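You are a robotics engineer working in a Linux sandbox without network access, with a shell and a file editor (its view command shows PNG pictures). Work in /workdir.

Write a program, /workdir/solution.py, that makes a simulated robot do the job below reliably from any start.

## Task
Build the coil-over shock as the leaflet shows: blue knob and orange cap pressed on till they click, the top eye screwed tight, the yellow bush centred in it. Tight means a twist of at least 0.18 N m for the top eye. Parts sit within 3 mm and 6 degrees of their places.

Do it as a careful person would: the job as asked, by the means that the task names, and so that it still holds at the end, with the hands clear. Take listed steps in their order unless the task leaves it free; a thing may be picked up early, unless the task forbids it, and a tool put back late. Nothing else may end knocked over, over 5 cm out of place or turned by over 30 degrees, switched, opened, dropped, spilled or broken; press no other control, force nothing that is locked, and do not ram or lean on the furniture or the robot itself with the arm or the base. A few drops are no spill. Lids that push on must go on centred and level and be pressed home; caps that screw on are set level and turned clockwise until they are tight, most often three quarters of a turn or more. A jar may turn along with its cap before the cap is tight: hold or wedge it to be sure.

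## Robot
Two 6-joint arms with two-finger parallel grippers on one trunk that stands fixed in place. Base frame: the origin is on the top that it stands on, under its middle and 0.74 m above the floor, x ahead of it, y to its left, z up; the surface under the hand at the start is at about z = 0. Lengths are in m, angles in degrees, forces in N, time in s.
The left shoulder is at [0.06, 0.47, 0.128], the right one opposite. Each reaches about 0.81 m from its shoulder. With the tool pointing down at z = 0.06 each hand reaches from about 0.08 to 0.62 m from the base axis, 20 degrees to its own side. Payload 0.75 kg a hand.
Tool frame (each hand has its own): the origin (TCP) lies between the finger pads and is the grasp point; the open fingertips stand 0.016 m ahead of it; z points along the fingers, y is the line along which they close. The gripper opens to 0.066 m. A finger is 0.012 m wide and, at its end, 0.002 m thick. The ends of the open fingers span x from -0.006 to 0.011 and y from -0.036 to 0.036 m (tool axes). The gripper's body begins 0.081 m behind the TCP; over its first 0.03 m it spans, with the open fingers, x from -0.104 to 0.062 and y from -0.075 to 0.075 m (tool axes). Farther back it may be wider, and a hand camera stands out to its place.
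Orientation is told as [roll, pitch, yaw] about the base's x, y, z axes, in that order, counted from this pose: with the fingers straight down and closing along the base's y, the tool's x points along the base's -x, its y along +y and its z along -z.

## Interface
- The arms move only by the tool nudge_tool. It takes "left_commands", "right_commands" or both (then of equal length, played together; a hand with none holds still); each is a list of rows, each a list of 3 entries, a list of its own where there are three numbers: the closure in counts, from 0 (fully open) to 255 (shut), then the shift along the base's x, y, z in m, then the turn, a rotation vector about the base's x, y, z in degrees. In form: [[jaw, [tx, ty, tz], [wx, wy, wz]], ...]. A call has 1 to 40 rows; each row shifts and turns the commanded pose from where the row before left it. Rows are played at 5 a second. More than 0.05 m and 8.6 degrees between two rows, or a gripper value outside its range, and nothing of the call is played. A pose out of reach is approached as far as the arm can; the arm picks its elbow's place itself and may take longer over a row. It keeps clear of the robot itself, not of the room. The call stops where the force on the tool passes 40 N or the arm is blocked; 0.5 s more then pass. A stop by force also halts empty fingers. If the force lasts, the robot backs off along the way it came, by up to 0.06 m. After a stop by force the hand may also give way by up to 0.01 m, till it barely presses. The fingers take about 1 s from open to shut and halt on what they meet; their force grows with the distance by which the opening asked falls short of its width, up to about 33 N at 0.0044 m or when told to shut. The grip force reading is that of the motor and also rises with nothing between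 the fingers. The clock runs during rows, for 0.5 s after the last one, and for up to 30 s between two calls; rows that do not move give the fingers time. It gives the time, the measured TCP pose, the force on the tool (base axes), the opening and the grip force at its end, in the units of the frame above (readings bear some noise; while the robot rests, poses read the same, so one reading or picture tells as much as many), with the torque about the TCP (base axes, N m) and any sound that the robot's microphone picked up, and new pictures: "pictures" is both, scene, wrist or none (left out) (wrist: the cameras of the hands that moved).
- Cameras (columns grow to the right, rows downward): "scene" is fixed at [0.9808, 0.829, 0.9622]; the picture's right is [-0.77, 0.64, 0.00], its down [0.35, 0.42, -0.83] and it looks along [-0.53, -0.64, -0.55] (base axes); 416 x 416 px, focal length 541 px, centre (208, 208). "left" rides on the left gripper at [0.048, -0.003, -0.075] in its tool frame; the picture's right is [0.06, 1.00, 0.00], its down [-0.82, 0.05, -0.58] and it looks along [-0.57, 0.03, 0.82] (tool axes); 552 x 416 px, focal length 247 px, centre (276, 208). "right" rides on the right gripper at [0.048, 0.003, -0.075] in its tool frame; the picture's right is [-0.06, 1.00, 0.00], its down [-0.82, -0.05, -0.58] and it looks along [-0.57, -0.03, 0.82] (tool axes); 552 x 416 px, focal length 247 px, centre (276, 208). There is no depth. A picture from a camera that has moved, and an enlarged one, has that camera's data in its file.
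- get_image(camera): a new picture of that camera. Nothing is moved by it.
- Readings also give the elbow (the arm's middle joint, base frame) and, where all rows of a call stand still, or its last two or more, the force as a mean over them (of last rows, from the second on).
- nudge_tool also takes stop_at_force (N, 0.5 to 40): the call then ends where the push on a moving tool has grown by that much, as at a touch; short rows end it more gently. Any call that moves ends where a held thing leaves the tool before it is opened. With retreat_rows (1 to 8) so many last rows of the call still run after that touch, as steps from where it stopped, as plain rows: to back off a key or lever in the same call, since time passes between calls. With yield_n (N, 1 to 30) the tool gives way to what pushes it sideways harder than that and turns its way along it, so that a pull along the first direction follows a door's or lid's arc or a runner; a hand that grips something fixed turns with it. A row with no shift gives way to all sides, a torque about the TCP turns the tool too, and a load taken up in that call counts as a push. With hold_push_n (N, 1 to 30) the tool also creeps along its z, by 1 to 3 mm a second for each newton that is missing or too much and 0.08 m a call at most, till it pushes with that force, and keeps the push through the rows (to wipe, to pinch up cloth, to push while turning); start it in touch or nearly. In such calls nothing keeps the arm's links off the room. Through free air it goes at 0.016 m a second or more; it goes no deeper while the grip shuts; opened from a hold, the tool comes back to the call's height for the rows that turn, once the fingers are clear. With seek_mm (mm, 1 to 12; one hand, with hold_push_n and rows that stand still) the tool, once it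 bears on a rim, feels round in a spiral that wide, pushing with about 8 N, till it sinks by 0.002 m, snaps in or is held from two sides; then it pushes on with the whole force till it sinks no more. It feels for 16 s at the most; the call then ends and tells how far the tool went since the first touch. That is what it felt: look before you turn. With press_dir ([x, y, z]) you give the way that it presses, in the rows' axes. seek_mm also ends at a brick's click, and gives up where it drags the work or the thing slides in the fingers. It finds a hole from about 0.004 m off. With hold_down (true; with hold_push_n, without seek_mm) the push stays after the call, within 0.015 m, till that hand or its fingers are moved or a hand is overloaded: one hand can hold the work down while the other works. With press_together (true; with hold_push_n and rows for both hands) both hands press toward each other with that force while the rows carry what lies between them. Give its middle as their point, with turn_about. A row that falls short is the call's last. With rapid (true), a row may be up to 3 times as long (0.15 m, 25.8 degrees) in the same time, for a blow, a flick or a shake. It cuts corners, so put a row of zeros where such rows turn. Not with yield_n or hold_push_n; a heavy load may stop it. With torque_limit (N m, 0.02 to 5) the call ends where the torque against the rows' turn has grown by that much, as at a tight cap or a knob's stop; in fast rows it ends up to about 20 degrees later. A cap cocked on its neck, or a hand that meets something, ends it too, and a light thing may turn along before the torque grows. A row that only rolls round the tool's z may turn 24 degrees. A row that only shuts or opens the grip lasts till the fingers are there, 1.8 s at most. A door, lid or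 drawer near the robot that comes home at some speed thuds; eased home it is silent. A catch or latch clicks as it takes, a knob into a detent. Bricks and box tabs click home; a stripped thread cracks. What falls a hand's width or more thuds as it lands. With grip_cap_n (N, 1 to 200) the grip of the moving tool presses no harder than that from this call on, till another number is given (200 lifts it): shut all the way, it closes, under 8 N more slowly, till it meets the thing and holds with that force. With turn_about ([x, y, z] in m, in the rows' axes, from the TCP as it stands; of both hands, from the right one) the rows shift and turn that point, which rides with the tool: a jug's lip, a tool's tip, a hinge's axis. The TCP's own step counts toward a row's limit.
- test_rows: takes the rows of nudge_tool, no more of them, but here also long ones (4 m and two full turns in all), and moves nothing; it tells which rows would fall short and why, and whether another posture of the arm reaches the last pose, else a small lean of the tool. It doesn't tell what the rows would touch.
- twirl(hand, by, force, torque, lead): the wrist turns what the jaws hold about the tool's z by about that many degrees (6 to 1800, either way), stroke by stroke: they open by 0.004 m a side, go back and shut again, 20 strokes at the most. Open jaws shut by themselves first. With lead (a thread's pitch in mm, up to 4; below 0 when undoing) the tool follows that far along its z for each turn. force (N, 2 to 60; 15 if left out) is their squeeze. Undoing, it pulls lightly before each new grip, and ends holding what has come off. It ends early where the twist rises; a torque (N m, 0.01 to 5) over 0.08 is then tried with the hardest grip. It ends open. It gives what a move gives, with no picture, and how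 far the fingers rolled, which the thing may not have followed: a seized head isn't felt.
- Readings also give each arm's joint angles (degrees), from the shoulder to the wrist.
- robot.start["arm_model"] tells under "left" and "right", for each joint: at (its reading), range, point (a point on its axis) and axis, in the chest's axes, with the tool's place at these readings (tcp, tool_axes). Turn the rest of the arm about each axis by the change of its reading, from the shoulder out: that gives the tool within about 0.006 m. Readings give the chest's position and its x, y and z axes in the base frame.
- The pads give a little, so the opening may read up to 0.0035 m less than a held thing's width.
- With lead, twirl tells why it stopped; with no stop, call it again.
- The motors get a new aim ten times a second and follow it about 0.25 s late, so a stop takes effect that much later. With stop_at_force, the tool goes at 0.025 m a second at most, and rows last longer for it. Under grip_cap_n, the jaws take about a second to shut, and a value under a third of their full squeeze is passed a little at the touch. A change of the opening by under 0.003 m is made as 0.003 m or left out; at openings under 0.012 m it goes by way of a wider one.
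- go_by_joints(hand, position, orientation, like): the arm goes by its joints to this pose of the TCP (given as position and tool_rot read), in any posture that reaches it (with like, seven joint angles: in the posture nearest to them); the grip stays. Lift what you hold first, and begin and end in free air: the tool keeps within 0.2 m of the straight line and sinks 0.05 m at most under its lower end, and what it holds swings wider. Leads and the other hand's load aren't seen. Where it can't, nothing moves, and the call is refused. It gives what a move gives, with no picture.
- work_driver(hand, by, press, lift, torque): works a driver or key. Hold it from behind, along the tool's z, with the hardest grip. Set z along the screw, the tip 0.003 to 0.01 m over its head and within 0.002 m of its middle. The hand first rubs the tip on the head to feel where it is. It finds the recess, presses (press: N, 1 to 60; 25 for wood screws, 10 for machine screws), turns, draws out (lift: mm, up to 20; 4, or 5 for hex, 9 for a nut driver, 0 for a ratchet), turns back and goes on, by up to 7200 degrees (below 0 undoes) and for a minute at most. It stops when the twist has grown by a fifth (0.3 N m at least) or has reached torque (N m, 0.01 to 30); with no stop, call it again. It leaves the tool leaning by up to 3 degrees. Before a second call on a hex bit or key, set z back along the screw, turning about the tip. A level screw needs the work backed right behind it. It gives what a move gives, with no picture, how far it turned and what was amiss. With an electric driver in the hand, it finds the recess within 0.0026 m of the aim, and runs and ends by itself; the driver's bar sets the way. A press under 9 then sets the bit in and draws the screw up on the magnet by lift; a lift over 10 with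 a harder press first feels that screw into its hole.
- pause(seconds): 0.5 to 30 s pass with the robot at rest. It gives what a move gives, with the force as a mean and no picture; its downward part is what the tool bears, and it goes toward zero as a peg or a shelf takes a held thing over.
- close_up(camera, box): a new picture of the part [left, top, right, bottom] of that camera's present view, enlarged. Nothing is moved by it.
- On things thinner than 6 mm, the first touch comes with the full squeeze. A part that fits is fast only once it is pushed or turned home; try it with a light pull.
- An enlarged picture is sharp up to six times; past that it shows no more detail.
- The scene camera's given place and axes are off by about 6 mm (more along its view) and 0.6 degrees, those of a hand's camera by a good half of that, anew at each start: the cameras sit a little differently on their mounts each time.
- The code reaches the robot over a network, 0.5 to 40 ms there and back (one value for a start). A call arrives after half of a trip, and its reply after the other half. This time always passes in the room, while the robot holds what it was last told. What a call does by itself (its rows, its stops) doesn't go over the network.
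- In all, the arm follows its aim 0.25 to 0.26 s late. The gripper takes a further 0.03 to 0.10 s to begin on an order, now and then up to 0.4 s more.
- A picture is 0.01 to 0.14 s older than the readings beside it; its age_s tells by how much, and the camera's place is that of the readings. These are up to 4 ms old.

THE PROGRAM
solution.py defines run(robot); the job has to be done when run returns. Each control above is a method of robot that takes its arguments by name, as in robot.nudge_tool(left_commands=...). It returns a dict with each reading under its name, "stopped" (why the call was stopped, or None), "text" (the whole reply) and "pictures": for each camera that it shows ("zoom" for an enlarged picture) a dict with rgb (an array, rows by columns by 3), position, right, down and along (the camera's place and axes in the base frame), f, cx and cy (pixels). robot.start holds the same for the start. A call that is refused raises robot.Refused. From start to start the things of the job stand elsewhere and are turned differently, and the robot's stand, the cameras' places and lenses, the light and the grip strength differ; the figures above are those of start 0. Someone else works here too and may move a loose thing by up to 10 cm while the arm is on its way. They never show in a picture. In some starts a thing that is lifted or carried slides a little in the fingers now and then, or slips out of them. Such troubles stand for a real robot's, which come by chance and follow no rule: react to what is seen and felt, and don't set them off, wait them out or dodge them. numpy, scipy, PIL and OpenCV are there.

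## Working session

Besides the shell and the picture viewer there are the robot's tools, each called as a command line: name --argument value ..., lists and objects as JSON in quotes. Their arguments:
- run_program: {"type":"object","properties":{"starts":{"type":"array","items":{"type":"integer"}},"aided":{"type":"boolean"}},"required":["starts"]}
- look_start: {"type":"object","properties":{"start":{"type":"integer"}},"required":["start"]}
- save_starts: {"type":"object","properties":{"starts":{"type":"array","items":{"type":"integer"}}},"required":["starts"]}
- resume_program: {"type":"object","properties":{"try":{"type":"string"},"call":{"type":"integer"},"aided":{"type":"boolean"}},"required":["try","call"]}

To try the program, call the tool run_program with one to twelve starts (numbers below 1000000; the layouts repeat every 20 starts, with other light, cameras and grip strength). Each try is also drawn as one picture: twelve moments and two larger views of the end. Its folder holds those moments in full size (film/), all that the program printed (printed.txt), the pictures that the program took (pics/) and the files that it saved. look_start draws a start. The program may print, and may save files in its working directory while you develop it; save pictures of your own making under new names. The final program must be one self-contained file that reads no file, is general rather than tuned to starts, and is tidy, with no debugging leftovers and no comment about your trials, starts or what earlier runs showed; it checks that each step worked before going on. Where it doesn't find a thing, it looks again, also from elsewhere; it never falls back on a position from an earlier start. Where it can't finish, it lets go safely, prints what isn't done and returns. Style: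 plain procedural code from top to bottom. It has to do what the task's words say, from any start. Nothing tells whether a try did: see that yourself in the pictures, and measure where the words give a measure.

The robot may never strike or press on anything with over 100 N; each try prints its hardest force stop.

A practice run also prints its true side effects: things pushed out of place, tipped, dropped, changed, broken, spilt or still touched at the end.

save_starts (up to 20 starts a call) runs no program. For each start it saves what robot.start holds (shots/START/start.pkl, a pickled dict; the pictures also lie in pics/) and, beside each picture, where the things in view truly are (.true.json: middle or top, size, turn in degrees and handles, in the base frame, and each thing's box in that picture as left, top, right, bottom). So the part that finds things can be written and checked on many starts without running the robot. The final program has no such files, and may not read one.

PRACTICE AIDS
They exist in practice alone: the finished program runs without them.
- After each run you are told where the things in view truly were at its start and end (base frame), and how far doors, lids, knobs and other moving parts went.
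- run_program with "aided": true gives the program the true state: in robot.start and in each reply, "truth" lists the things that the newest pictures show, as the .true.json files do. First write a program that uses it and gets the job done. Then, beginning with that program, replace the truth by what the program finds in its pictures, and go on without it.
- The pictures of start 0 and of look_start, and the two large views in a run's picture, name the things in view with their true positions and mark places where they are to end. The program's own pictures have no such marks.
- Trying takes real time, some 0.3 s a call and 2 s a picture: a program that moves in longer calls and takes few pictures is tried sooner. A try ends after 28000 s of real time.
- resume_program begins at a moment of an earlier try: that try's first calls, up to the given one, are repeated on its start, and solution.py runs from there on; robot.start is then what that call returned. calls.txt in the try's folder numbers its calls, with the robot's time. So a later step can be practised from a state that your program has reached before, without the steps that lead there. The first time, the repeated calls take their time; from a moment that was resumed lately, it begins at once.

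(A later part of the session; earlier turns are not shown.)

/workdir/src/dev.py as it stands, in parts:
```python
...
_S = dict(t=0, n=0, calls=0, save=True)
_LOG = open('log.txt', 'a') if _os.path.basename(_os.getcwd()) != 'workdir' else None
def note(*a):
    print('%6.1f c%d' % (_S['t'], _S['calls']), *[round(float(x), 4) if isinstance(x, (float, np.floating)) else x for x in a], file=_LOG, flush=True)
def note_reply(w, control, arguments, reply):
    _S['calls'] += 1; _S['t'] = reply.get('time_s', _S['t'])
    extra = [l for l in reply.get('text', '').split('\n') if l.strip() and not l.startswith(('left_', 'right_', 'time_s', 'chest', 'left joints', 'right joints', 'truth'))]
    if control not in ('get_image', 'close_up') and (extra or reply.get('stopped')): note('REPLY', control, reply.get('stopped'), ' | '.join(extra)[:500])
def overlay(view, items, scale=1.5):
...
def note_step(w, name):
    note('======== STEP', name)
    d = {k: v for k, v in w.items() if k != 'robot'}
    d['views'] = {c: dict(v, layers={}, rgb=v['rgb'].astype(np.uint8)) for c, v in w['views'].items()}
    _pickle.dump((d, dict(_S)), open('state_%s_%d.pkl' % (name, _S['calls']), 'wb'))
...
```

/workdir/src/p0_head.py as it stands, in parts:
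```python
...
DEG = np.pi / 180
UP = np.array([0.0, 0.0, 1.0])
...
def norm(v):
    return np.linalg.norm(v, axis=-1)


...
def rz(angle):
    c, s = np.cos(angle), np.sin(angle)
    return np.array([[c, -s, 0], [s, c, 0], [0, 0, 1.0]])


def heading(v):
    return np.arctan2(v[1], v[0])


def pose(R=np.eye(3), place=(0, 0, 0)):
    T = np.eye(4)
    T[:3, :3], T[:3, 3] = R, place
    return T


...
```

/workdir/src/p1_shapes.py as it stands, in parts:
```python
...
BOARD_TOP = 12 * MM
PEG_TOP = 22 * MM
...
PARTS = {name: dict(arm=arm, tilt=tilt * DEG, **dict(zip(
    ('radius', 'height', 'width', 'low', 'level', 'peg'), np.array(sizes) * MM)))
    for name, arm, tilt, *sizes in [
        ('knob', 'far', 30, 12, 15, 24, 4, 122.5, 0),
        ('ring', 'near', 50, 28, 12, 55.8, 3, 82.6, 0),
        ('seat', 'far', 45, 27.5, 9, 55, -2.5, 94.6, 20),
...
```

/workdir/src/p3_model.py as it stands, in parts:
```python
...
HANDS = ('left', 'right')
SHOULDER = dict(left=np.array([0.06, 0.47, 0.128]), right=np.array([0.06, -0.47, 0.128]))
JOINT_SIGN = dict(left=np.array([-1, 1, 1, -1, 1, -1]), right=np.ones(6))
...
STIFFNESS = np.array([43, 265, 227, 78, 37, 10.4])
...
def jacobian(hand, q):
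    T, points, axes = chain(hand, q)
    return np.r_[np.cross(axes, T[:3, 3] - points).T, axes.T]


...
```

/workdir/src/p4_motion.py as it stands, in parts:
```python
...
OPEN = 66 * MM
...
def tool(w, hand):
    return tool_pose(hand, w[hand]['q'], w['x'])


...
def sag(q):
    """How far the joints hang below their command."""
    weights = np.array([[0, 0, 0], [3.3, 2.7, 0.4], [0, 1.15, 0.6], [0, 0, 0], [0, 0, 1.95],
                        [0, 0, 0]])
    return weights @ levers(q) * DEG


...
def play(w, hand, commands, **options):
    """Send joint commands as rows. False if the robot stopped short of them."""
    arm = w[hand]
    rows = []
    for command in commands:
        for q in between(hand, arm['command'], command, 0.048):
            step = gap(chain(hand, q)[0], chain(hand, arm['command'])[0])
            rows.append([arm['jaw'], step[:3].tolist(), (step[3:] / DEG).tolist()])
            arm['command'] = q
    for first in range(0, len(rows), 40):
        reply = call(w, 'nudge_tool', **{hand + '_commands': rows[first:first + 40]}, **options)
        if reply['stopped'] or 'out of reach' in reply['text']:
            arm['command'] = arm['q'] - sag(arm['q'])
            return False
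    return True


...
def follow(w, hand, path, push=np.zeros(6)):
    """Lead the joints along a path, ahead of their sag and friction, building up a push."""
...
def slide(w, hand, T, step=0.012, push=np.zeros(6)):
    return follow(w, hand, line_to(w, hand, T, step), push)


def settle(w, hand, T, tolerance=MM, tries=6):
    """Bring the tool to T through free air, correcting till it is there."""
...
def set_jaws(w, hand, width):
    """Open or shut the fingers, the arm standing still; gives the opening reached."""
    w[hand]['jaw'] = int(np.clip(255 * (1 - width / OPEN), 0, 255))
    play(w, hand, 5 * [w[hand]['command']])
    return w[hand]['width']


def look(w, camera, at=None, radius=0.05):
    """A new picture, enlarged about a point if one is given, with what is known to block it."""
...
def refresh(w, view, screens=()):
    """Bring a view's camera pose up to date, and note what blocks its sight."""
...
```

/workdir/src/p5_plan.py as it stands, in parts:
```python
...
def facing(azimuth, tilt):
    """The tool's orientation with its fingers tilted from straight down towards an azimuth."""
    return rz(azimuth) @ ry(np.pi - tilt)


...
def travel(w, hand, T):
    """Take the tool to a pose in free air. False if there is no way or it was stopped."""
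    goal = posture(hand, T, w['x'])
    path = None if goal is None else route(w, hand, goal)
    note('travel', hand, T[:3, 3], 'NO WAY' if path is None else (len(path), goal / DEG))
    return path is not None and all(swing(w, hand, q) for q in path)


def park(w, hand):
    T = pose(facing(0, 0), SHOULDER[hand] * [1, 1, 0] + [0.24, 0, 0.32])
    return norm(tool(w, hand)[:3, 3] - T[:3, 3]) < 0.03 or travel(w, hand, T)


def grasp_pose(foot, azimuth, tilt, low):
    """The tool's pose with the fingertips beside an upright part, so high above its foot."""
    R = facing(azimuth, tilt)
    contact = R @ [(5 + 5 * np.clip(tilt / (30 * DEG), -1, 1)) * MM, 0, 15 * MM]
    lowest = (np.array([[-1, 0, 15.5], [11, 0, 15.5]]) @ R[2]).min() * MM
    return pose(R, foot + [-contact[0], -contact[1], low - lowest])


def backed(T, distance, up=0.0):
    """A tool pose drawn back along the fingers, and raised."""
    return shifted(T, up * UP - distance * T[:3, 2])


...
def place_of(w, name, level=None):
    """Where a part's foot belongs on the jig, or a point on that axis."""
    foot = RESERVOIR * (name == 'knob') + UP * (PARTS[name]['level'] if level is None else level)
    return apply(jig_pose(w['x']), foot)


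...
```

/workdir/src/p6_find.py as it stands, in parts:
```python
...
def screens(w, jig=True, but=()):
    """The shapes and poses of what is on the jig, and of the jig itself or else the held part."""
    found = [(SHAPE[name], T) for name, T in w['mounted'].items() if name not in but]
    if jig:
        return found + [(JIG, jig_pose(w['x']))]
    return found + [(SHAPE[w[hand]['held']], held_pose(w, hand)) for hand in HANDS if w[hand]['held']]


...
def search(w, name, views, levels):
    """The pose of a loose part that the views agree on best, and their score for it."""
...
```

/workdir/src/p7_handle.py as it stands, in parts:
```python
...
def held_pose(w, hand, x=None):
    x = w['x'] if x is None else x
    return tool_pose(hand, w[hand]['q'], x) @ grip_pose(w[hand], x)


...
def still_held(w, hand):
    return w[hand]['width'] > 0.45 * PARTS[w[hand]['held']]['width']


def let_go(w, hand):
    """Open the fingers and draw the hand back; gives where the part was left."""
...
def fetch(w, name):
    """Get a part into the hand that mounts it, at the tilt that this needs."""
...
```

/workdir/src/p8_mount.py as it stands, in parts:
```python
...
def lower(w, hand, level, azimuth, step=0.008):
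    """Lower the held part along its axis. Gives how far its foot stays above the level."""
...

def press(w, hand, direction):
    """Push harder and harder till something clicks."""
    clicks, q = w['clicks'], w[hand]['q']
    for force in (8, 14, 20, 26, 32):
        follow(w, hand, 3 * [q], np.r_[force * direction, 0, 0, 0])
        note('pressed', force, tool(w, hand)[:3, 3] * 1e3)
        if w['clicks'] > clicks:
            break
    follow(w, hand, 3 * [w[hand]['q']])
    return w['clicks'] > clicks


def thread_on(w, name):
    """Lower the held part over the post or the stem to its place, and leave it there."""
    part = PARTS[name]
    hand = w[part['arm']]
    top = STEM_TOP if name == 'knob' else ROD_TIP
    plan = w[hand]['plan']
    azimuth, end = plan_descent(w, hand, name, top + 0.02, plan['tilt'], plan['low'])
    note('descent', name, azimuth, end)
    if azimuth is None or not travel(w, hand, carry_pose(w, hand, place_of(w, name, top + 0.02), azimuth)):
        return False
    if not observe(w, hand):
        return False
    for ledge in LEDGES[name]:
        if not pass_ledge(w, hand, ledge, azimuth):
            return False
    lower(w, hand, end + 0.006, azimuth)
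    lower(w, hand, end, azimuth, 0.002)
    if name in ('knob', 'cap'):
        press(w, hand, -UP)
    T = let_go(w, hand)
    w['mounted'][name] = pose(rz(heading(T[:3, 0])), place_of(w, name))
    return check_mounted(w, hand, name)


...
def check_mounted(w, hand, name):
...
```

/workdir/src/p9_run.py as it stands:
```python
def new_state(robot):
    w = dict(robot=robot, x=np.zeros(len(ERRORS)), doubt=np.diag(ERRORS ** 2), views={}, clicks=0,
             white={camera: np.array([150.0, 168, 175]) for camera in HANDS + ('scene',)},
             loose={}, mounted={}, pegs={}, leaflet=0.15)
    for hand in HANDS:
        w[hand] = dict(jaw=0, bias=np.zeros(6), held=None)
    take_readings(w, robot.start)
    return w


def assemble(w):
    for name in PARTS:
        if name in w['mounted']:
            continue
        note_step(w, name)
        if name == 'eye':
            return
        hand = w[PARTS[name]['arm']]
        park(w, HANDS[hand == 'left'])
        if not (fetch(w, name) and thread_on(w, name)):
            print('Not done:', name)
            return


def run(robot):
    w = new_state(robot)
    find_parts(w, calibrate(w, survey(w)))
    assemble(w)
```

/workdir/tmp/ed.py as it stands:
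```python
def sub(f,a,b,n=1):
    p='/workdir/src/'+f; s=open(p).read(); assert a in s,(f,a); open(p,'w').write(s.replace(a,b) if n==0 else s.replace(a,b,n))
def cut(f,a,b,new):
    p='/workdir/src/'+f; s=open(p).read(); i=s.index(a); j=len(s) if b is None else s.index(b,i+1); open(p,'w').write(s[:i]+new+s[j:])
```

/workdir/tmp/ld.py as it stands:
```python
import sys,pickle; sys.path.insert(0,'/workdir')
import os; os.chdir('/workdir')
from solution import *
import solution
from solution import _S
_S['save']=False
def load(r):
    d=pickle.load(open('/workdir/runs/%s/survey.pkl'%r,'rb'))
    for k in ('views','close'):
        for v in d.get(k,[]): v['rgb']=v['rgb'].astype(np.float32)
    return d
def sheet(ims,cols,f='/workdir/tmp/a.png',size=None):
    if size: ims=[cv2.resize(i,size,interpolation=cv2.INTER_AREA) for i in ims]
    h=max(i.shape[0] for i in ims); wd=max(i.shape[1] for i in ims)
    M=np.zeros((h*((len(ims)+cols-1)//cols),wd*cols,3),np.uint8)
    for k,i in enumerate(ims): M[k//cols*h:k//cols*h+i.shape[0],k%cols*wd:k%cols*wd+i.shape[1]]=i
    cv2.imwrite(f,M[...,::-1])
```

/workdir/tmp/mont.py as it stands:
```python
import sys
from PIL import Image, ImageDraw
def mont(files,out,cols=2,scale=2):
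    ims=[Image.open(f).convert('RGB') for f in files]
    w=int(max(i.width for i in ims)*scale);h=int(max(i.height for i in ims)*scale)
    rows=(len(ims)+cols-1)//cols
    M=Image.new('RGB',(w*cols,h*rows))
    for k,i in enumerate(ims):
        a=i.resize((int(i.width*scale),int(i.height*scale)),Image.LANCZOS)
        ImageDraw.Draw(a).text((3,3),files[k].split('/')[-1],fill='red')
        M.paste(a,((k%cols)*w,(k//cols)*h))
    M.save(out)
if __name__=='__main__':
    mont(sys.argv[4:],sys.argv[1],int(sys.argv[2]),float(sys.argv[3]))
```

View /workdir/tmp/a.png

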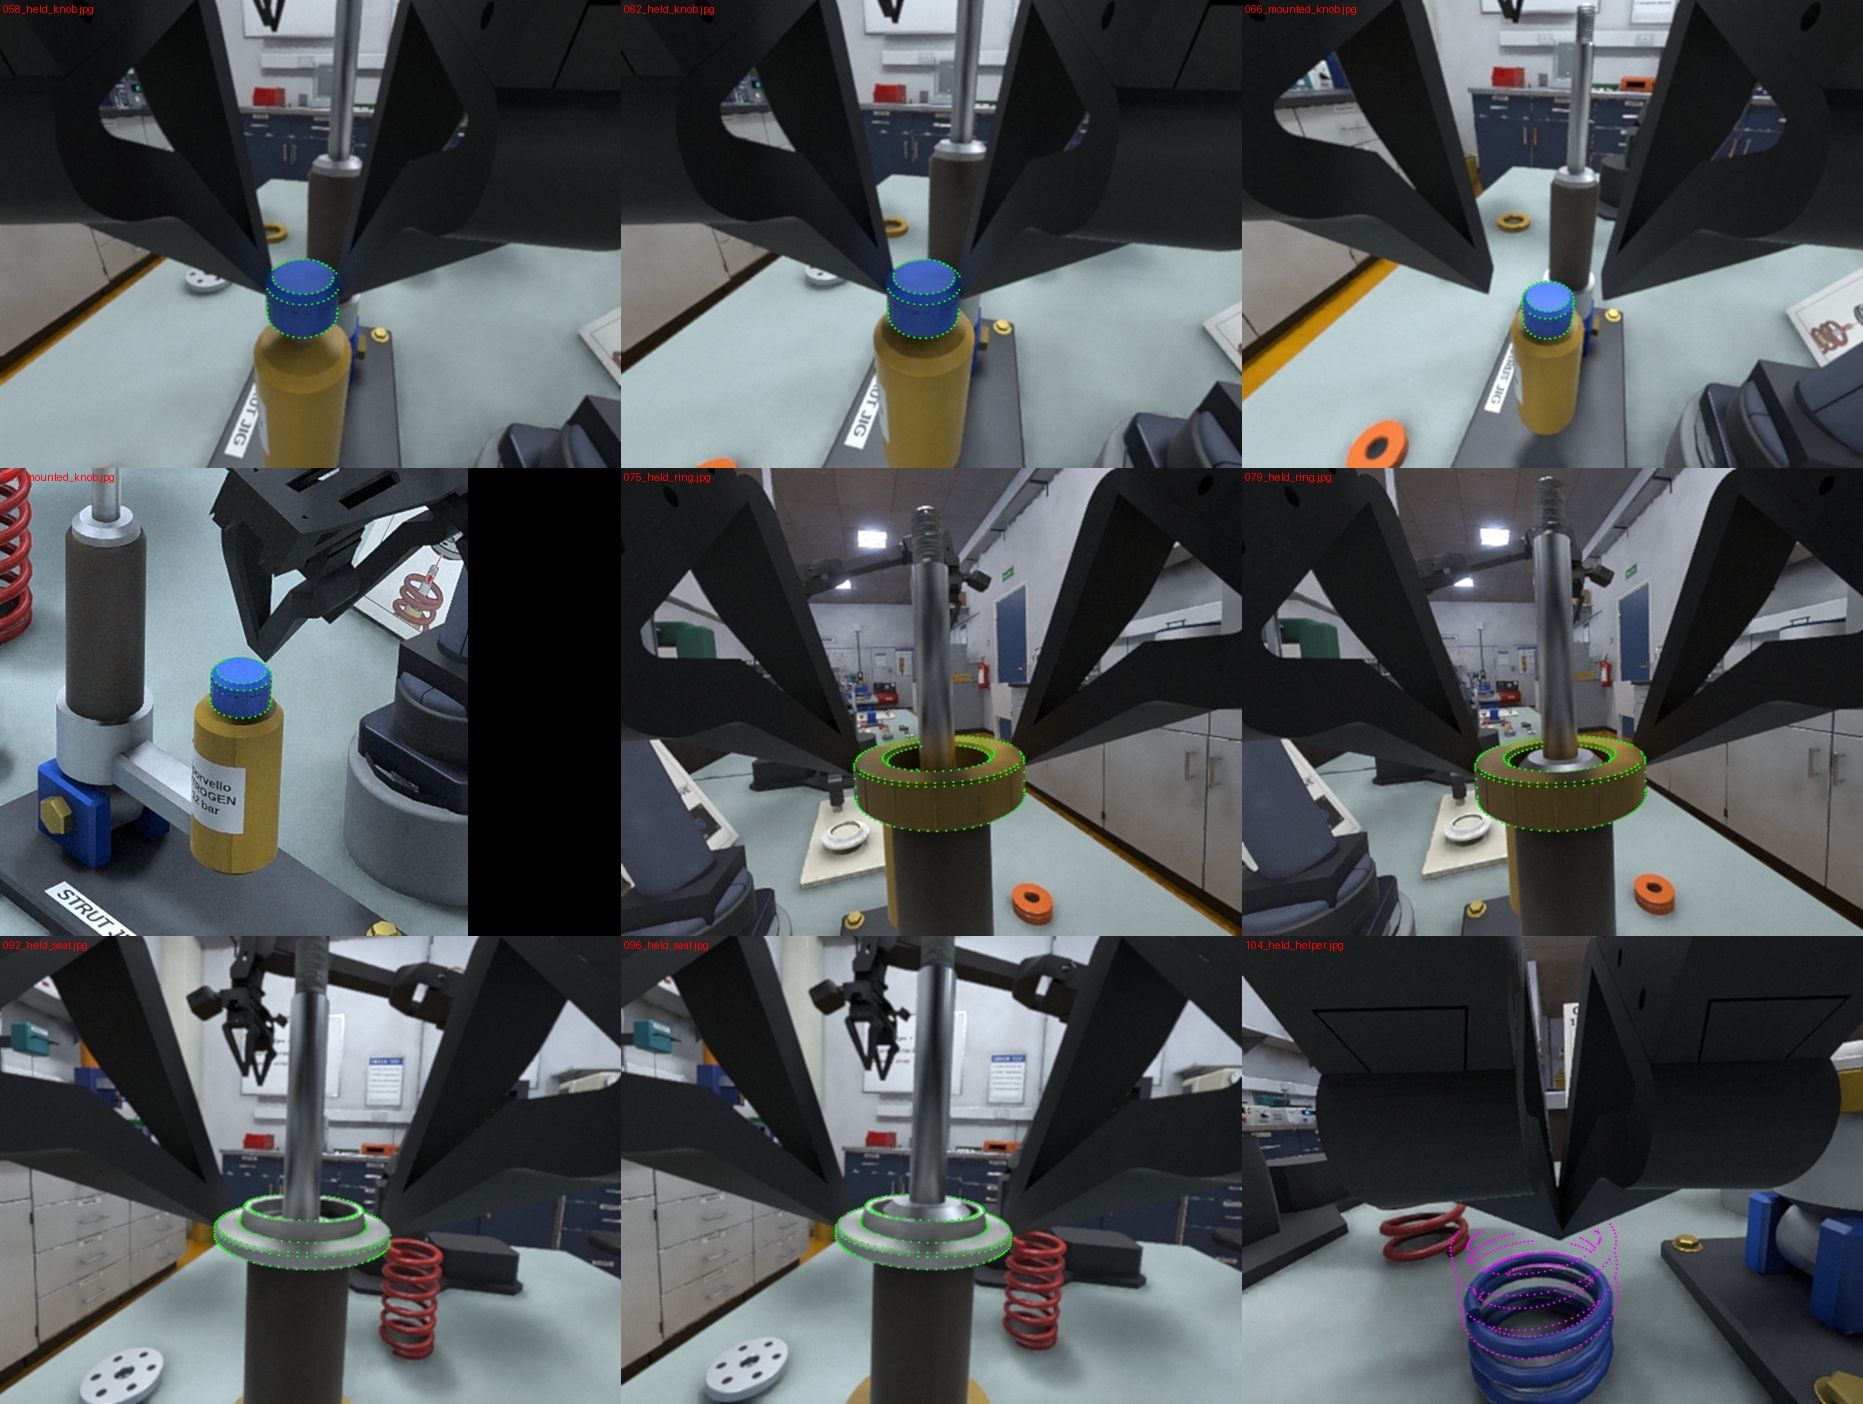

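```bash
cd /workdir && python3 - <<'E'
exec(open('/workdir/tmp/ed.py').read())
sub('dev.py',"""    extra = [""","""    if _LOG: print('c%d' % _S['calls'], control, reply.get('text', '').replace('\\n', ' | '), file=_RAW, flush=True)
    extra = [""")
sub('dev.py',"def note(*a):","_RAW = open('raw.txt', 'a') if _LOG else None\ndef note(*a):")
sub('dev.py',"' | '.join(extra)[:500]","' | '.join(extra)[:300]")
sub('dev.py',"note('REPLY', control, reply.get('stopped'),","note('REPLY', control,")
sub('p4_motion.py',"arm['command'] = arm['q'] - sag(arm['q'])\n","arm['command'] = arm['q']\n")
cut('p8_mount.py',"def press(","def thread_on",'''def press(w, hand, direction, forces):
    """Push harder and harder till something clicks."""
    clicks, q = w['clicks'], w[hand]['q']
    for force in forces:
        follow(w, hand, 3 * [q], np.r_[force * direction, 0, 0, 0])
        note('pressed', force, tool(w, hand)[:3, 3] * 1e3)
        if w['clicks'] > clicks:
            break
    follow(w, hand, 3 * [w[hand]['q']])
    return w['clicks'] > clicks


def press_home(w, hand, name):
    """Press on the top of the knob, or on the cap either side of the rod, till it clicks."""
    top = place_of(w, name) + UP * PARTS[name]['height']
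    azimuth = heading(top - SHOULDER[hand])
    tilt, width = (10 * DEG, 0.002) if name == 'knob' else (35 * DEG, 0.019)
    set_jaws(w, hand, width)
    touch = grasp_pose(top, azimuth, tilt, 0)
    if not travel(w, hand, backed(touch, 0.03, 0.01)):
        return False
    settle(w, hand, backed(touch, 0, 0.008))
    slide(w, hand, touch, 0.002)
    clicked = press(w, hand, -UP, (8, 14, 20, 26, 32))
    slide(w, hand, backed(touch, 0, 0.008))
    slide(w, hand, backed(touch, 0.04, 0.01))
    return clicked


''')
sub('p8_mount.py',"""    lower(w, hand, end + 0.006, azimuth)
    lower(w, hand, end, azimuth, 0.002)
    if name in ('knob', 'cap'):
        press(w, hand, -UP)
    T = let_go(w, hand)
    w['mounted'][name] = pose(rz(heading(T[:3, 0])), place_of(w, name))
""","""    clicks = w['clicks']
    if held_pose(w, hand)[2, 3] > end + 0.015:
        lower(w, hand, end + 0.006, azimuth)
    lower(w, hand, end, azimuth, 0.002)
    T = let_go(w, hand)
    w['mounted'][name] = pose(rz(heading(T[:3, 0])), place_of(w, name))
    if name in ('knob', 'cap') and w['clicks'] == clicks:
        check_mounted(w, hand, name)
        press_home(w, hand, name)
""")
sub('p1_shapes.py',"15, 24, 4, 122.5, 0)","15, 24, 4, 123.5, 0)")
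cut('p9_run.py',"def assemble","def run",'''def fit_part(w, name):
    """Fetch a part and mount it, looking for it again whenever it isn't where it should be."""
    hand = w[PARTS[name]['arm']]
    for _ in range(5):
        park(w, HANDS[hand == 'left'])
        if (w[hand]['held'] or fetch(w, name)) and thread_on(w, name):
            return True
        for arm in HANDS:
            if w[arm]['held'] and not still_held(w, arm):
                w['loose'][name] = pose(place=held_pose(w, arm)[:3, 3] * [1, 1, 0])
                w[arm]['held'] = None
        if name in w['mounted']:
            return False
        if not w[hand]['held']:
            find_again(w, name)
    return False


def assemble(w):
    for name in PARTS:
        if name in w['mounted']:
            continue
        note_step(w, name)
        if name == 'eye':
            return
        if not fit_part(w, name):
            print('Not done:', name)
            return


''')
s=open('/workdir/src/p6_find.py').read()
s+='''

def find_again(w, name):
    """Look for a part from above where it last was, and then all over the table."""
    last = w['loose'][name][:3, 3]
    hand = min(HANDS, key=lambda hand: norm(last - SHOULDER[hand]))
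    views = []
    set_jaws(w, hand, OPEN)
    azimuth = heading(last - SHOULDER[hand])
    out = np.clip(norm((last - SHOULDER[hand])[:2]) - 0.03, 0.22, 0.42)
    for aside, tilt in ((-12, -15), (12, -5)):
        turn = azimuth + aside * DEG
        place = SHOULDER[hand] * [1, 1, 0] + rz(turn) @ [out, 0, 0.2]
        if any(travel(w, hand, pose(facing(turn, tilt * DEG), place + lift * UP)) for lift in (0, 0.1)):
            views.append(look(w, hand))
    views.append(look(w, 'scene', last, 0.2))
    views = [refresh(w, view, screens(w)) for view in views]
    T, score = search(w, name, views, [0] + [BOARD_TOP, PEG_TOP] * bool(PARTS[name]['peg']))
    note('found again', name, score, T is not None and T[:3, 3] * 1e3)
    if score > 0.9:
        w['loose'][name] = T
    return score > 0.9
'''
open('/workdir/src/p6_find.py','w').write(s)
E
python3 build.py; echo runs/016_start10/state_knob_30.pkl | sed 's#^#/workdir/#' > resume.txt
```

```text
1604 lines; long: 
```

resume_program --try "016_start10" --call 30

```text
start 10: the program ran to its end; ended at 539 s after 476 calls; force stops 2, the hardest at 40 N; side effects: none; picture: runs/017_start10/film.png
truly, at the start (base frame, m): preload ring middle [0.255, -0.313, 0.006], turned 120.0 degrees; thrust seat middle [0.072, 0.159, 0.027], turned 93.0 degrees; helper spring middle [0.141, -0.196, 0.014], turned 124.0 degrees; spring coupler middle [0.233, 0.272, 0.009], turned 73.0 degrees; travel packer middle [0.148, 0.163, 0.025], turned 93.0 degrees; bump cone middle [0.192, -0.404, 0.015], turned 76.0 degrees; main spring middle [0.053, -0.286, 0.051], turned 54.0 degrees; top perch middle [0.283, -0.181, 0.007], turned 87.0 degrees; eye bush middle [0.132, 0.262, 0.032], turned 93.0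 degrees; body cap middle [0.237, 0.025, 0.006], turned 117.0 degrees; top eye middle [0.052, 0.258, 0.046], turned 93.0 degrees; adjuster knob middle [0.141, -0.297, 0.008], turned 75.0 degrees
truly, at the end (base frame, m): preload ring middle [0.13, -0.09, 0.088], turned -55.0 degrees; thrust seat middle [0.13, -0.09, 0.099], turned -134.0 degrees; helper spring middle [0.131, -0.09, 0.112], turned 15.0 degrees; spring coupler middle [0.13, -0.09, 0.13], turned 162.0 degrees; travel packer middle [0.13, -0.09, 0.18], turned 79.0 degrees; bump cone middle [0.13, -0.09, 0.197], turned -60.0 degrees; main spring middle [0.129, -0.091, 0.185], turned 118.0 degrees; top perch middle [0.13, -0.09, 0.238], turned 114.0 degrees; eye bush middle [0.132, 0.262, 0.032], turned 93.0 degrees; body cap middle [0.13, -0.09, 0.171], turned 102.0 degrees; top eye middle [0.052, 0.258, 0.046], turned 93.0 degrees; adjuster knob middle [0.13, -0.005, 0.131], turned -72.0 degrees; leaflet middle [-0.185, 0.032, 0.133], turned 86.0 degrees; spring board middle [0.099, 0.211, 0.014], turned 93.0 degrees
```

```bash
cd /workdir && cat > tmp/lg.sh <<'E'
#!/bin/bash
# usage: lg.sh run [regex]
grep -E "${2:-STEP|REPLY|REFUSED| NO|pressed|found again|staging}" runs/$1*/log.txt -h | sed 's/np.float64//g; s/  */ /g; s/\[ /[/g' | cut -c1-${3:-170}
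E
chmod +x tmp/lg.sh; tmp/lg.sh 017 'STEP|REPLY|REFUSED| NO|pressed|found again|mounted|gripped' 200 | grep -v 'jig NO'; grep -i -m2 'click' runs/017*/raw.txt | cut -c1-900
```

```text
 24.6 c30 ======== STEP knob
 38.0 c41 gripped knob 0.0229 [-0.7 -0.67 -0.39 0.21 -0.05 0.23]
 71.4 c71 gripped knob 0.0231 [0.71 -1.02 1.94 0.15 -0.08 -0.08]
 88.7 c90 see#66 left mounted knob OK sc0.82 rk1.49 su0.7 n118 [0.39 0.03 1.12 -1.43 -0.19 -0.01]
 88.7 c91 see#67 scene mounted knob OK sc0.84 rk1.58 su0.2 n103 [0.07 -0.45 0.63 -0.36 0.36 0. ]
 96.7 c96 pressed 8 [133.48 -8.01 155.92]
 98.1 c97 pressed 14 [133.59 -7.66 155.03]
 99.4 c98 pressed 20 [133.36 -7.53 155.16]
 100.7 c99 pressed 26 [133.15 -7.45 155.27]
 102.0 c100 pressed 32 [133.05 -7.46 155.36]
 105.9 c104 see#68 left mounted knob OK sc0.84 rk1.49 su0.4 n140 [0.73 -0.65 -0.58 -0.74 -0.27 0. ]
 105.9 c105 see#69 scene mounted knob OK sc0.82 rk1.55 su0.1 n103 [-0.38 -0.06 0.56 -0.39 0.28 0.01]
 105.9 c105 ======== STEP ring
 121.7 c118 gripped ring 0.0548 [-0.8 -0.84 0.22 -0.22 0.04 -0.05]
 127.9 c123 REFUSED it found no way there; nothing moved
 145.3 c139 see#85 right mounted ring OK sc0.78 rk1.40 su0.5 n201 [-0.76 0.93 -0.45 0.04 0.09 -0. ]
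 145.3 c140 see#86 scene mounted ring OK sc0.80 rk1.46 su0.1 n250 [-0.46 -0.15 -0.31 0.09 -0.17 0. ]
 145.3 c140 ======== STEP seat
 163.7 c155 gripped seat 0.0537 [0.34 0.77 -0.53 0.19 -0.23 -0.07]
 178.0 c169 see#97 scene held seat NO sc0.40 rk0.56 su3.5 n337 [0.59 -0.16 -0.54 -0.11 0.15 0.05]
 182.0 c174 see#101 scene held seat NO sc0.38 rk0.54 su4.2 n332 [0.3 0.29 -0.65 -0.35 0.05 0.02]
 189.5 c179 see#102 left mounted seat OK sc0.69 rk1.19 su0.2 n257 [-0.29 -0.4 0.31 -0.63 0.2 -0. ]
 189.5 c180 see#103 scene mounted seat OK sc0.76 rk1.32 su0.0 n302 [0.03 0.05 -0.28 -0.15 0.22 -0. ]
 189.5 c180 ======== STEP helper
 210.0 c197 gripped helper 0.051 [-0.41 -0.45 0.19 -0.09 -0.08 0.35]
 212.3 c198 REPLY nudge_tool stopped in row 7 (right hand): the held thing left the tool; the commanded pose is now the measured one
 212.3 c199 see#106 right held helper NO sc0.29 rk0.47 su14.1 n296 [2.87 -0.64 -4.37 3.38 -1.28 0.09]
 222.4 c209 found again helper 1.5151 [135.5 -196.55 0. ]
 238.0 c221 gripped helper 0.0512 [-0.74 -0.17 -0.7 0.04 -0.13 0.07]
 261.3 c242 see#122 right mounted helper OK sc0.80 rk1.48 su0.2 n294 [0.21 -0.49 0.42 0.19 -0.33 -1.74]
 261.3 c243 see#123 scene mounted helper OK sc0.79 rk1.42 su1.0 n332 [0.7 0.03 0.4 -0.73 0.84 10.13]
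 261.3 c243 ======== STEP coupler
 278.9 c258 gripped coupler 0.0539 [-0.31 -0.14 0.38 -0. -0.07 -0.02]
 303.6 c282 see#139 left mounted coupler OK sc0.66 rk1.14 su1.5 n217 [-0.22 -1.74 -0.45 0.07 0.42 0.01]
 303.6 c283 see#140 scene mounted coupler OK sc0.59 rk1.03 su0.2 n242 [-0.42 -0.29 -0.14 0.03 0.61 -0. ]
 303.6 c283 ======== STEP cap
 315.4 c294 gripped cap 0.0331 [0.73 -0.93 0.24 -0.02 -0.14 0.08]
 338.1 c316 see#156 left mounted cap OK sc0.80 rk1.47 su0.6 n158 [0.3 -0.92 1.28 0.27 -0.14 0.02]
 338.1 c317 see#157 scene mounted cap OK sc0.80 rk1.48 su0.5 n158 [-0.03 -0.6 1.52 -0.08 0.27 0.01]
 346.5 c323 pressed 8 [132.34 -87.59 197. ]
 347.9 c324 REPLY nudge_tool heard: snap
 347.9 c324 pressed 14 [131.73 -85.82 195.95]
 349.2 c325 pressed 20 [131.25 -84.55 195.76]
 350.9 c326 REPLY nudge_tool stops so far: 1, the hardest at 40 N | stopped in row 4 (left hand): the force on the tool passed its limit at 40 N (the readings are from after the stop); the commanded p
 350.9 c326 pressed 26 [131.48 -84.03 196.01]
 352.3 c327 REPLY nudge_tool stops so far: 2, the hardest at 40 N | stopped in row 4 (left hand): the force on the tool passed its limit at 40 N (the readings are from after the stop); the commanded p
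 352.3 c327 pressed 32 [131.86 -81.41 196.22]
 353.6 c328 REPLY nudge_tool stops so far: 2, the hardest at 40 N
 354.6 c329 REPLY nudge_tool stops so far: 2, the hardest at 40 N
 355.9 c330 REPLY nudge_tool stops so far: 2, the hardest at 40 N
 355.9 c331 see#158 left mounted cap OK sc0.80 rk1.47 su0.1 n151 [-0.4 -0.31 0.48 -0.05 0. -0. ]
 355.9 c332 see#159 scene mounted cap OK sc0.81 rk1.49 su0.0 n160 [-0.12 -0.23 0.29 0.06 0.12 0. ]
 355.9 c332 ======== STEP packer
 358.1 c333 REPLY nudge_tool stops so far: 2, the hardest at 40 N
 359.6 c334 REPLY go_by_joints stops so far: 2, the hardest at 40 N
 360.9 c335 REPLY go_by_joints stops so far: 2, the hardest at 40 N
 361.9 c336 REPLY go_by_joints stops so far: 2, the hardest at 40 N
 363.3 c338 REPLY nudge_tool stops so far: 2, the hardest at 40 N
 364.6 c340 REPLY nudge_tool stops so far: 2, the hardest at 40 N
 365.5 c341 REPLY nudge_tool stops so far: 2, the hardest at 40 N
 366.5 c342 REPLY nudge_tool stops so far: 2, the hardest at 40 N
 367.4 c343 REPLY nudge_tool stops so far: 2, the hardest at 40 N
 368.3 c344 REPLY nudge_tool stops so far: 2, the hardest at 40 N
 370.2 c345 REPLY nudge_tool stops so far: 2, the hardest at 40 N
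 370.2 c345 gripped packer 0.0297 [0.88 -2.5 2.3 -0.25 -0.12 -0. ]
 372.2 c346 REPLY nudge_tool stops so far: 2, the hardest at 40 N
 374.2 c348 REPLY go_by_joints stops so far: 2, the hardest at 40 N
 375.5 c349 REPLY go_by_joints stops so far: 2, the hardest at 40 N
 376.8 c350 REPLY go_by_joints stops so far: 2, the hardest at 40 N
 377.5 c351 REPLY go_by_joints stops so far: 2, the hardest at 40 N
 379.1 c354 REPLY nudge_tool stops so far: 2, the hardest at 40 N
 380.4 c357 REPLY nudge_tool stops so far: 2, the hardest at 40 N
 381.3 c358 REPLY nudge_tool stops so far: 2, the hardest at 40 N
 382.2 c359 REPLY nudge_tool stops so far: 2, the hardest at 40 N
 383.7 c360 REPLY nudge_tool stops so far: 2, the hardest at 40 N
 386.6 c363 REPLY nudge_tool stops so far: 2, the hardest at 40 N
 390.5 c364 REPLY nudge_tool stops so far: 2, the hardest at 40 N
 392.2 c365 REPLY nudge_tool stops so far: 2, the hardest at 40 N
 394.1 c366 REPLY nudge_tool stops so far: 2, the hardest at 40 N
 394.1 c367 see#175 left mounted packer OK sc0.73 rk1.27 su0.1 n138 [-0.35 -0.09 0.66 0.29 0.01 -0.01]
 394.1 c368 see#176 scene mounted packer OK sc0.77 rk1.36 su0.1 n132 [0.05 -0.31 0.2 -0.13 0.24 0. ]
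 394.1 c368 ======== STEP cone
 395.3 c369 REPLY go_by_joints stops so far: 2, the hardest at 40 N
 396.8 c370 REPLY go_by_joints stops so far: 2, the hardest at 40 N
 398.2 c371 REPLY go_by_joints stops so far: 2, the hardest at 40 N
 399.6 c372 REPLY go_by_joints stops so far: 2, the hardest at 40 N
 401.4 c373 REPLY nudge_tool stops so far: 2, the hardest at 40 N
 402.7 c374 REPLY go_by_joints stops so far: 2, the hardest at 40 N
 404.0 c375 REPLY go_by_joints stops so far: 2, the hardest at 40 N
 405.2 c376 REPLY go_by_joints stops so far: 2, the hardest at 40 N
 406.4 c377 REPLY go_by_joints stops so far: 2, the hardest at 40 N
 406.4 c378 see#177 right cone NO sc0.12 rk0.18 su3.9 n158 [-2.7 -7.5 0.32 -0.02 -0. -0.04]
 408.3 c379 REPLY nudge_tool stops so far: 2, the hardest at 40 N
 409.6 c380 REPLY go_by_joints stops so far: 2, the hardest at 40 N
 410.8 c381 REPLY go_by_joints stops so far: 2, the hardest at 40 N
 412.1 c382 REPLY go_by_joints stops so far: 2, the hardest at 40 N
 413.3 c383 REPLY go_by_joints stops so far: 2, the hardest at 40 N
 414.6 c385 REPLY go_by_joints stops so far: 2, the hardest at 40 N
 414.6 c387 found again cone 1.3682 [202.25 -472.55 0. ]
 416.9 c388 REPLY nudge_tool stops so far: 2, the hardest at 40 N
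 418.2 c389 REPLY go_by_joints stops so far: 2, the hardest at 40 N
 419.5 c390 REPLY go_by_joints stops so far: 2, the hardest at 40 N
 420.7 c391 REPLY go_by_joints stops so far: 2, the hardest at 40 N
 422.0 c392 REPLY go_by_joints stops so far: 2, the hardest at 40 N
 423.4 c394 REPLY nudge_tool stops so far: 2, the hardest at 40 N
 424.6 c396 REPLY nudge_tool stops so far: 2, the hardest at 40 N
 425.5 c397 REPLY nudge_tool stops so far: 2, the hardest at 40 N
 427.4 c398 REPLY nudge_tool stops so far: 2, the hardest at 40 N
 427.4 c398 gripped cone 0.0244 [-0.58 0.36 -0.22 0.16 0.11 0.03]
 429.4 c399 REPLY nudge_tool stops so far: 2, the hardest at 40 N
 431.3 c401 REPLY go_by_joints stops so far: 2, the hardest at 40 N
 432.5 c402 REPLY go_by_joints stops so far: 2, the hardest at 40 N
 433.8 c403 REPLY go_by_joints stops so far: 2, the hardest at 40 N
 435.0 c404 REPLY go_by_joints stops so far: 2, the hardest at 40 N
 436.0 c405 REPLY go_by_joints stops so far: 2, the hardest at 40 N
 436.0 c407 see#184 scene held cone NO sc0.36 rk0.63 su3.2 n179 [0.52 0.33 -0.85 -0.42 0.25 -0.03]
 437.5 c408 REPLY nudge_tool stops so far: 2, the hardest at 40 N
 437.5 c410 see#188 scene held cone NO sc0.39 rk0.67 su0.3 n179 [0.13 -0.07 -0.16 -0.11 0.17 -0.02]
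 438.8 c411 REPLY nudge_tool stops so far: 2, the hardest at 40 N
 440.5 c412 REPLY nudge_tool stops so far: 2, the hardest at 40 N
 445.4 c413 REPLY nudge_tool stops so far: 2, the hardest at 40 N
 445.4 c415 see#192 scene held cone NO sc0.39 rk0.68 su0.4 n180 [0. -0.33 0.23 -0.02 0.13 -0.02]
 446.7 c416 REPLY nudge_tool stops so far: 2, the hardest at 40 N
 447.9 c419 REPLY nudge_tool stops so far: 2, the hardest at 40 N
 449.7 c420 REPLY nudge_tool stops so far: 2, the hardest at 40 N
 454.6 c421 REPLY nudge_tool stops so far: 2, the hardest at 40 N
 454.6 c423 see#200 scene held cone NO sc0.40 rk0.69 su0.3 n178 [-0.01 -0.29 0.1 -0.18 0.2 -0.01]
 457.5 c424 REPLY nudge_tool stops so far: 2, the hardest at 40 N
 459.0 c425 REPLY nudge_tool stops so far: 2, the hardest at 40 N
 460.7 c426 REPLY nudge_tool stops so far: 2, the hardest at 40 N
 462.6 c427 REPLY nudge_tool stops so far: 2, the hardest at 40 N
 462.6 c428 see#201 right mounted cone OK sc0.72 rk1.32 su0.9 n151 [0.45 1.19 -0.22 0.48 -0.13 -0. ]
 462.6 c429 see#202 scene mounted cone OK sc0.69 rk1.28 su0.2 n157 [-0.06 -0.35 -0.09 -0.1 0.74 0. ]
 462.6 c429 ======== STEP spring
 464.7 c430 REPLY nudge_tool stops so far: 2, the hardest at 40 N
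 466.0 c431 REPLY go_by_joints stops so far: 2, the hardest at 40 N
 467.2 c432 REPLY go_by_joints stops so far: 2, the hardest at 40 N
 468.4 c433 REPLY go_by_joints stops so far: 2, the hardest at 40 N
 469.1 c434 REPLY go_by_joints stops so far: 2, the hardest at 40 N
 471.4 c436 REPLY nudge_tool stops so far: 2, the hardest at 40 N
 473.8 c438 REPLY nudge_tool stops so far: 2, the hardest at 40 N
 474.7 c439 REPLY nudge_tool stops so far: 2, the hardest at 40 N
 475.6 c440 REPLY nudge_tool stops so far: 2, the hardest at 40 N
 476.6 c441 REPLY nudge_tool stops so far: 2, the hardest at 40 N
 477.5 c442 REPLY nudge_tool stops so far: 2, the hardest at 40 N
 479.2 c443 REPLY nudge_tool stops so far: 2, the hardest at 40 N
 479.2 c443 gripped spring 0.0543 [-1.56 0.81 0.63 0.04 0.41 0.01]
 481.1 c444 REPLY nudge_tool stops so far: 2, the hardest at 40 N
 482.8 c446 REPLY go_by_joints stops so far: 2, the hardest at 40 N
 484.1 c447 REPLY go_by_joints stops so far: 2, the hardest at 40 N
 485.2 c448 REPLY go_by_joints stops so far: 2, the hardest at 40 N
 486.4 c449 REPLY go_by_joints stops so far: 2, the hardest at 40 N
 487.5 c450 REPLY go_by_joints stops so far: 2, the hardest at 40 N
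 487.5 c451 see#206 right held spring NO sc0.72 rk1.16 su31.9 n539 [-0.86 -3.86 -1.34 -2.4 0.63 -1.02]
 489.3 c453 REPLY go_by_joints stops so far: 2, the hardest at 40 N
 492.1 c456 REPLY nudge_tool stops so far: 2, the hardest at 40 N
 493.1 c457 REPLY nudge_tool stops so far: 2, the hardest at 40 N
 494.5 c460 REPLY nudge_tool stops so far: 2, the hardest at 40 N
 495.4 c461 REPLY nudge_tool stops so far: 2, the hardest at 40 N
 496.9 c462 REPLY nudge_tool stops so far: 2, the hardest at 40 N
 499.2 c465 REPLY nudge_tool stops so far: 2, the hardest at 40 N
 500.5 c466 REPLY nudge_tool stops so far: 2, the hardest at 40 N
 502.2 c467 REPLY nudge_tool stops so far: 2, the hardest at 40 N
 504.1 c468 REPLY nudge_tool stops so far: 2, the hardest at 40 N
 504.1 c469 see#222 right mounted spring OK sc0.77 rk1.31 su1.0 n424 [-0.32 -0.71 0.83 0.23 -0.25 11.35]
 504.1 c470 see#223 scene mounted spring OK sc0.81 rk1.44 su0.3 n702 [0.28 0.54 0.89 -0. 0.12 0.95]
 504.1 c470 ======== STEP perch
 506.4 c471 REPLY nudge_tool stops so far: 2, the hardest at 40 N
 507.3 c472 REPLY go_by_joints stops so far: 2, the hardest at 40 N
 508.5 c473 REPLY go_by_joints stops so far: 2, the hardest at 40 N
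 510.1 c474 REPLY go_by_joints stops so far: 2, the hardest at 40 N
 511.6 c476 REPLY nudge_tool stops so far: 2, the hardest at 40 N
 512.9 c478 REPLY nudge_tool stops so far: 2, the hardest at 40 N
 513.8 c479 REPLY nudge_tool stops so far: 2, the hardest at 40 N
 514.7 c480 REPLY nudge_tool stops so far: 2, the hardest at 40 N
 515.6 c481 REPLY nudge_tool stops so far: 2, the hardest at 40 N
 517.5 c482 REPLY nudge_tool stops so far: 2, the hardest at 40 N
 517.5 c482 gripped perch 0.054 [0.74 0.58 0.68 0.17 -0.23 -0.12]
 519.5 c483 REPLY nudge_tool stops so far: 2, the hardest at 40 N
 521.4 c485 REPLY go_by_joints stops so far: 2, the hardest at 40 N
 522.6 c486 REPLY go_by_joints stops so far: 2, the hardest at 40 N
 523.9 c487 REPLY go_by_joints stops so far: 2, the hardest at 40 N
 524.9 c488 REPLY go_by_joints stops so far: 2, the hardest at 40 N
 526.5 c491 REPLY nudge_tool stops so far: 2, the hardest at 40 N
 527.8 c494 REPLY nudge_tool stops so far: 2, the hardest at 40 N
 528.7 c495 REPLY nudge_tool stops so far: 2, the hardest at 40 N
 529.6 c496 REPLY nudge_tool stops so far: 2, the hardest at 40 N
 531.3 c497 REPLY nudge_tool stops so far: 2, the hardest at 40 N
 533.1 c500 REPLY nudge_tool stops so far: 2, the hardest at 40 N
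 534.8 c501 REPLY nudge_tool stops so far: 2, the hardest at 40 N
 536.5 c502 REPLY nudge_tool stops so far: 2, the hardest at 40 N
 538.5 c503 REPLY nudge_tool stops so far: 2, the hardest at 40 N
 538.5 c504 see#239 right mounted perch OK sc0.67 rk1.19 su0.6 n291 [0.5 0.78 -0.67 0.81 0.11 -0.01]
 538.5 c505 see#240 scene mounted perch OK sc0.72 rk1.23 su0.0 n232 [-0.08 0.03 0.06 -0.02 0.05 -0. ]
 538.5 c505 ======== STEP eye
```

```bash
cd /workdir && sed -i "s/'right joints', 'truth'))/'right joints', 'truth', 'stops so far'))/" src/dev.py; grep -c heard runs/017*/raw.txt; grep heard runs/017*/raw.txt | grep -o '^c[0-9]* \|heard[^|]*'; for c in 84 85 86 87 88 95 96 97 98 99 100 322 323 324 325; do grep "^c$c " runs/017*/raw.txt | grep -o '^c[0-9]* \|left_position[^|]*\|left_ft_force[^|]*\|left_width[^|]*' | tr '\n' ' '; echo; done; tmp/lg.sh 017 'c(7[89]|8[0-9]) (lowered|observed)'; ls runs/00[2-5]*/pics | head -0; ls pics tmp/*.png
```

```text
1
c324 
heard: snap
c84  left_position: [0.1281, -0.008, 0.1563]  left_ft_force: [0.2, -1.0, 3.6]  left_width: 0.0231  
c85  
c86  
c87  left_position: [0.1284, -0.0082, 0.1536]  left_ft_force: [-1.0, -1.5, 5.6]  left_width: 0.0231  
c88  left_position: [0.1284, -0.0082, 0.1534]  left_ft_force: [0.6, -1.5, 1.8]  left_width: 0.0381  
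c95  left_position: [0.1314, -0.0111, 0.1595]  left_ft_force: [-0.7, 7.2, 1.7]  left_width: 0.0021  
c96  left_position: [0.1314, -0.0102, 0.1597]  left_ft_force: [0.2, -2.2, 5.6]  left_width: 0.0021  
c97  left_position: [0.1315, -0.0099, 0.1588]  left_ft_force: [1.3, -8.0, 17.3]  left_width: 0.0021  
c98  left_position: [0.1313, -0.0098, 0.1589]  left_ft_force: [1.3, -9.0, 19.0]  left_width: 0.0021  
c99  left_position: [0.1311, -0.0097, 0.159]  left_ft_force: [2.7, -12.6, 24.6]  left_width: 0.0021  
c100  left_position: [0.131, -0.0097, 0.1591]  left_ft_force: [3.2, -16.0, 30.3]  left_width: 0.0021  
c322  left_position: [0.1276, -0.0917, 0.2024]  left_ft_force: [-0.1, -1.6, 4.0]  left_width: 0.0191  
c323  left_position: [0.1275, -0.0906, 0.2019]  left_ft_force: [0.0, -7.2, 8.5]  left_width: 0.0192  
c324  left_position: [0.127, -0.0888, 0.2008]  left_ft_force: [0.2, -11.8, 15.2]  left_width: 0.0191  
c325  left_position: [0.1266, -0.0875, 0.2006]  left_ft_force: [1.7, -13.3, 23.4]  left_width: 0.0196  
 77.0 c78 observed [-1.25 -0.6 153. ] [0.22 0.67]
 78.7 c81 observed [-0.33 0.69 135.97] [-0.36 -0.07]
 82.6 c84 lowered 0.1275 [-0.04 -0.28 -0.47]
 82.6 c86 observed [0.16 0.09 126.93] [-0.28 -0.07]
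 84.2 c87 lowered 0.1235 [0.37 -0.24 0.8 ]
tmp/a.png
tmp/b.png
tmp/helper.png
tmp/m0.png
tmp/m1.png
tmp/m2.png
tmp/m3.png
tmp/m4.png
tmp/spring.png

pics:
```

```bash
cd /workdir && python3 tmp/mont.py tmp/a.png 5 0.6 runs/003_start3/pics/00[1-9]_zoom.png; python3 - <<'E'
exec(open('/workdir/tmp/ld.py').read())
import re
raw={l.split()[0]:l for l in open('runs/017_start10/raw.txt')}
def get(c,k): return np.array(eval(re.search(k+r': (\[[^\]]*\])',raw['c%d'%c]).group(1)))
for cs in ((95,96,97,98,99,100),(322,323,324,325)):
  for c,f in zip(cs,(0,8,14,20,26,32)):
    q=np.delete(get(c,'left_joint angles'),2)*JOINT_SIGN['left']*DEG
    if f==0: q0=q
    J=jacobian('left',q); tau=-J.T@np.r_[get(c,'left_ft_force'),get(c,'left_ft_torque')]
    want=J.T@np.r_[0,0,-f,0,0,0]
    print(c,f,'tau',tau[[1,2,4]],'want',want[[1,2,4]],'cmd-meas deg',((q0+want/STIFFNESS-q)/DEG)[[1,2,4]])
E
```

```text
95 0 tau [ 1.19 -0.99 -1.22] want [0. 0. 0.] cmd-meas deg [0. 0. 0.]
96 8 tau [2.75 2.49 0.74] want [3.89 2.68 0.3 ] cmd-meas deg [0.84 0.78 0.16]
97 14 tau [7.86 7.4  1.93] want [6.79 4.68 0.51] cmd-meas deg [1.47 1.08 0.49]
98 20 tau [8.82 8.38 2.37] want [9.7  6.68 0.73] cmd-meas deg [2.2  1.59 0.74]
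99 26 tau [11.42 11.13  3.3 ] want [12.61  8.69  0.95] cmd-meas deg [2.83 2.09 1.08]
100 32 tau [14.19 13.96  4.3 ] want [15.52 10.69  1.17] cmd-meas deg [3.45 2.6  1.42]
322 0 tau [1.92 1.74 0.5 ] want [0. 0. 0.] cmd-meas deg [0. 0. 0.]
323 8 tau [4.6  5.24 2.48] want [4.52 3.32 0.94] cmd-meas deg [0.98 0.74 1.05]
324 14 tau [8.1  8.97 4.06] want [7.88 5.79 1.61] cmd-meas deg [1.7  1.36 1.5 ]
325 20 tau [12.69 12.79  5.39] want [11.24  8.26  2.29] cmd-meas deg [2.53 1.99 2.25]
```

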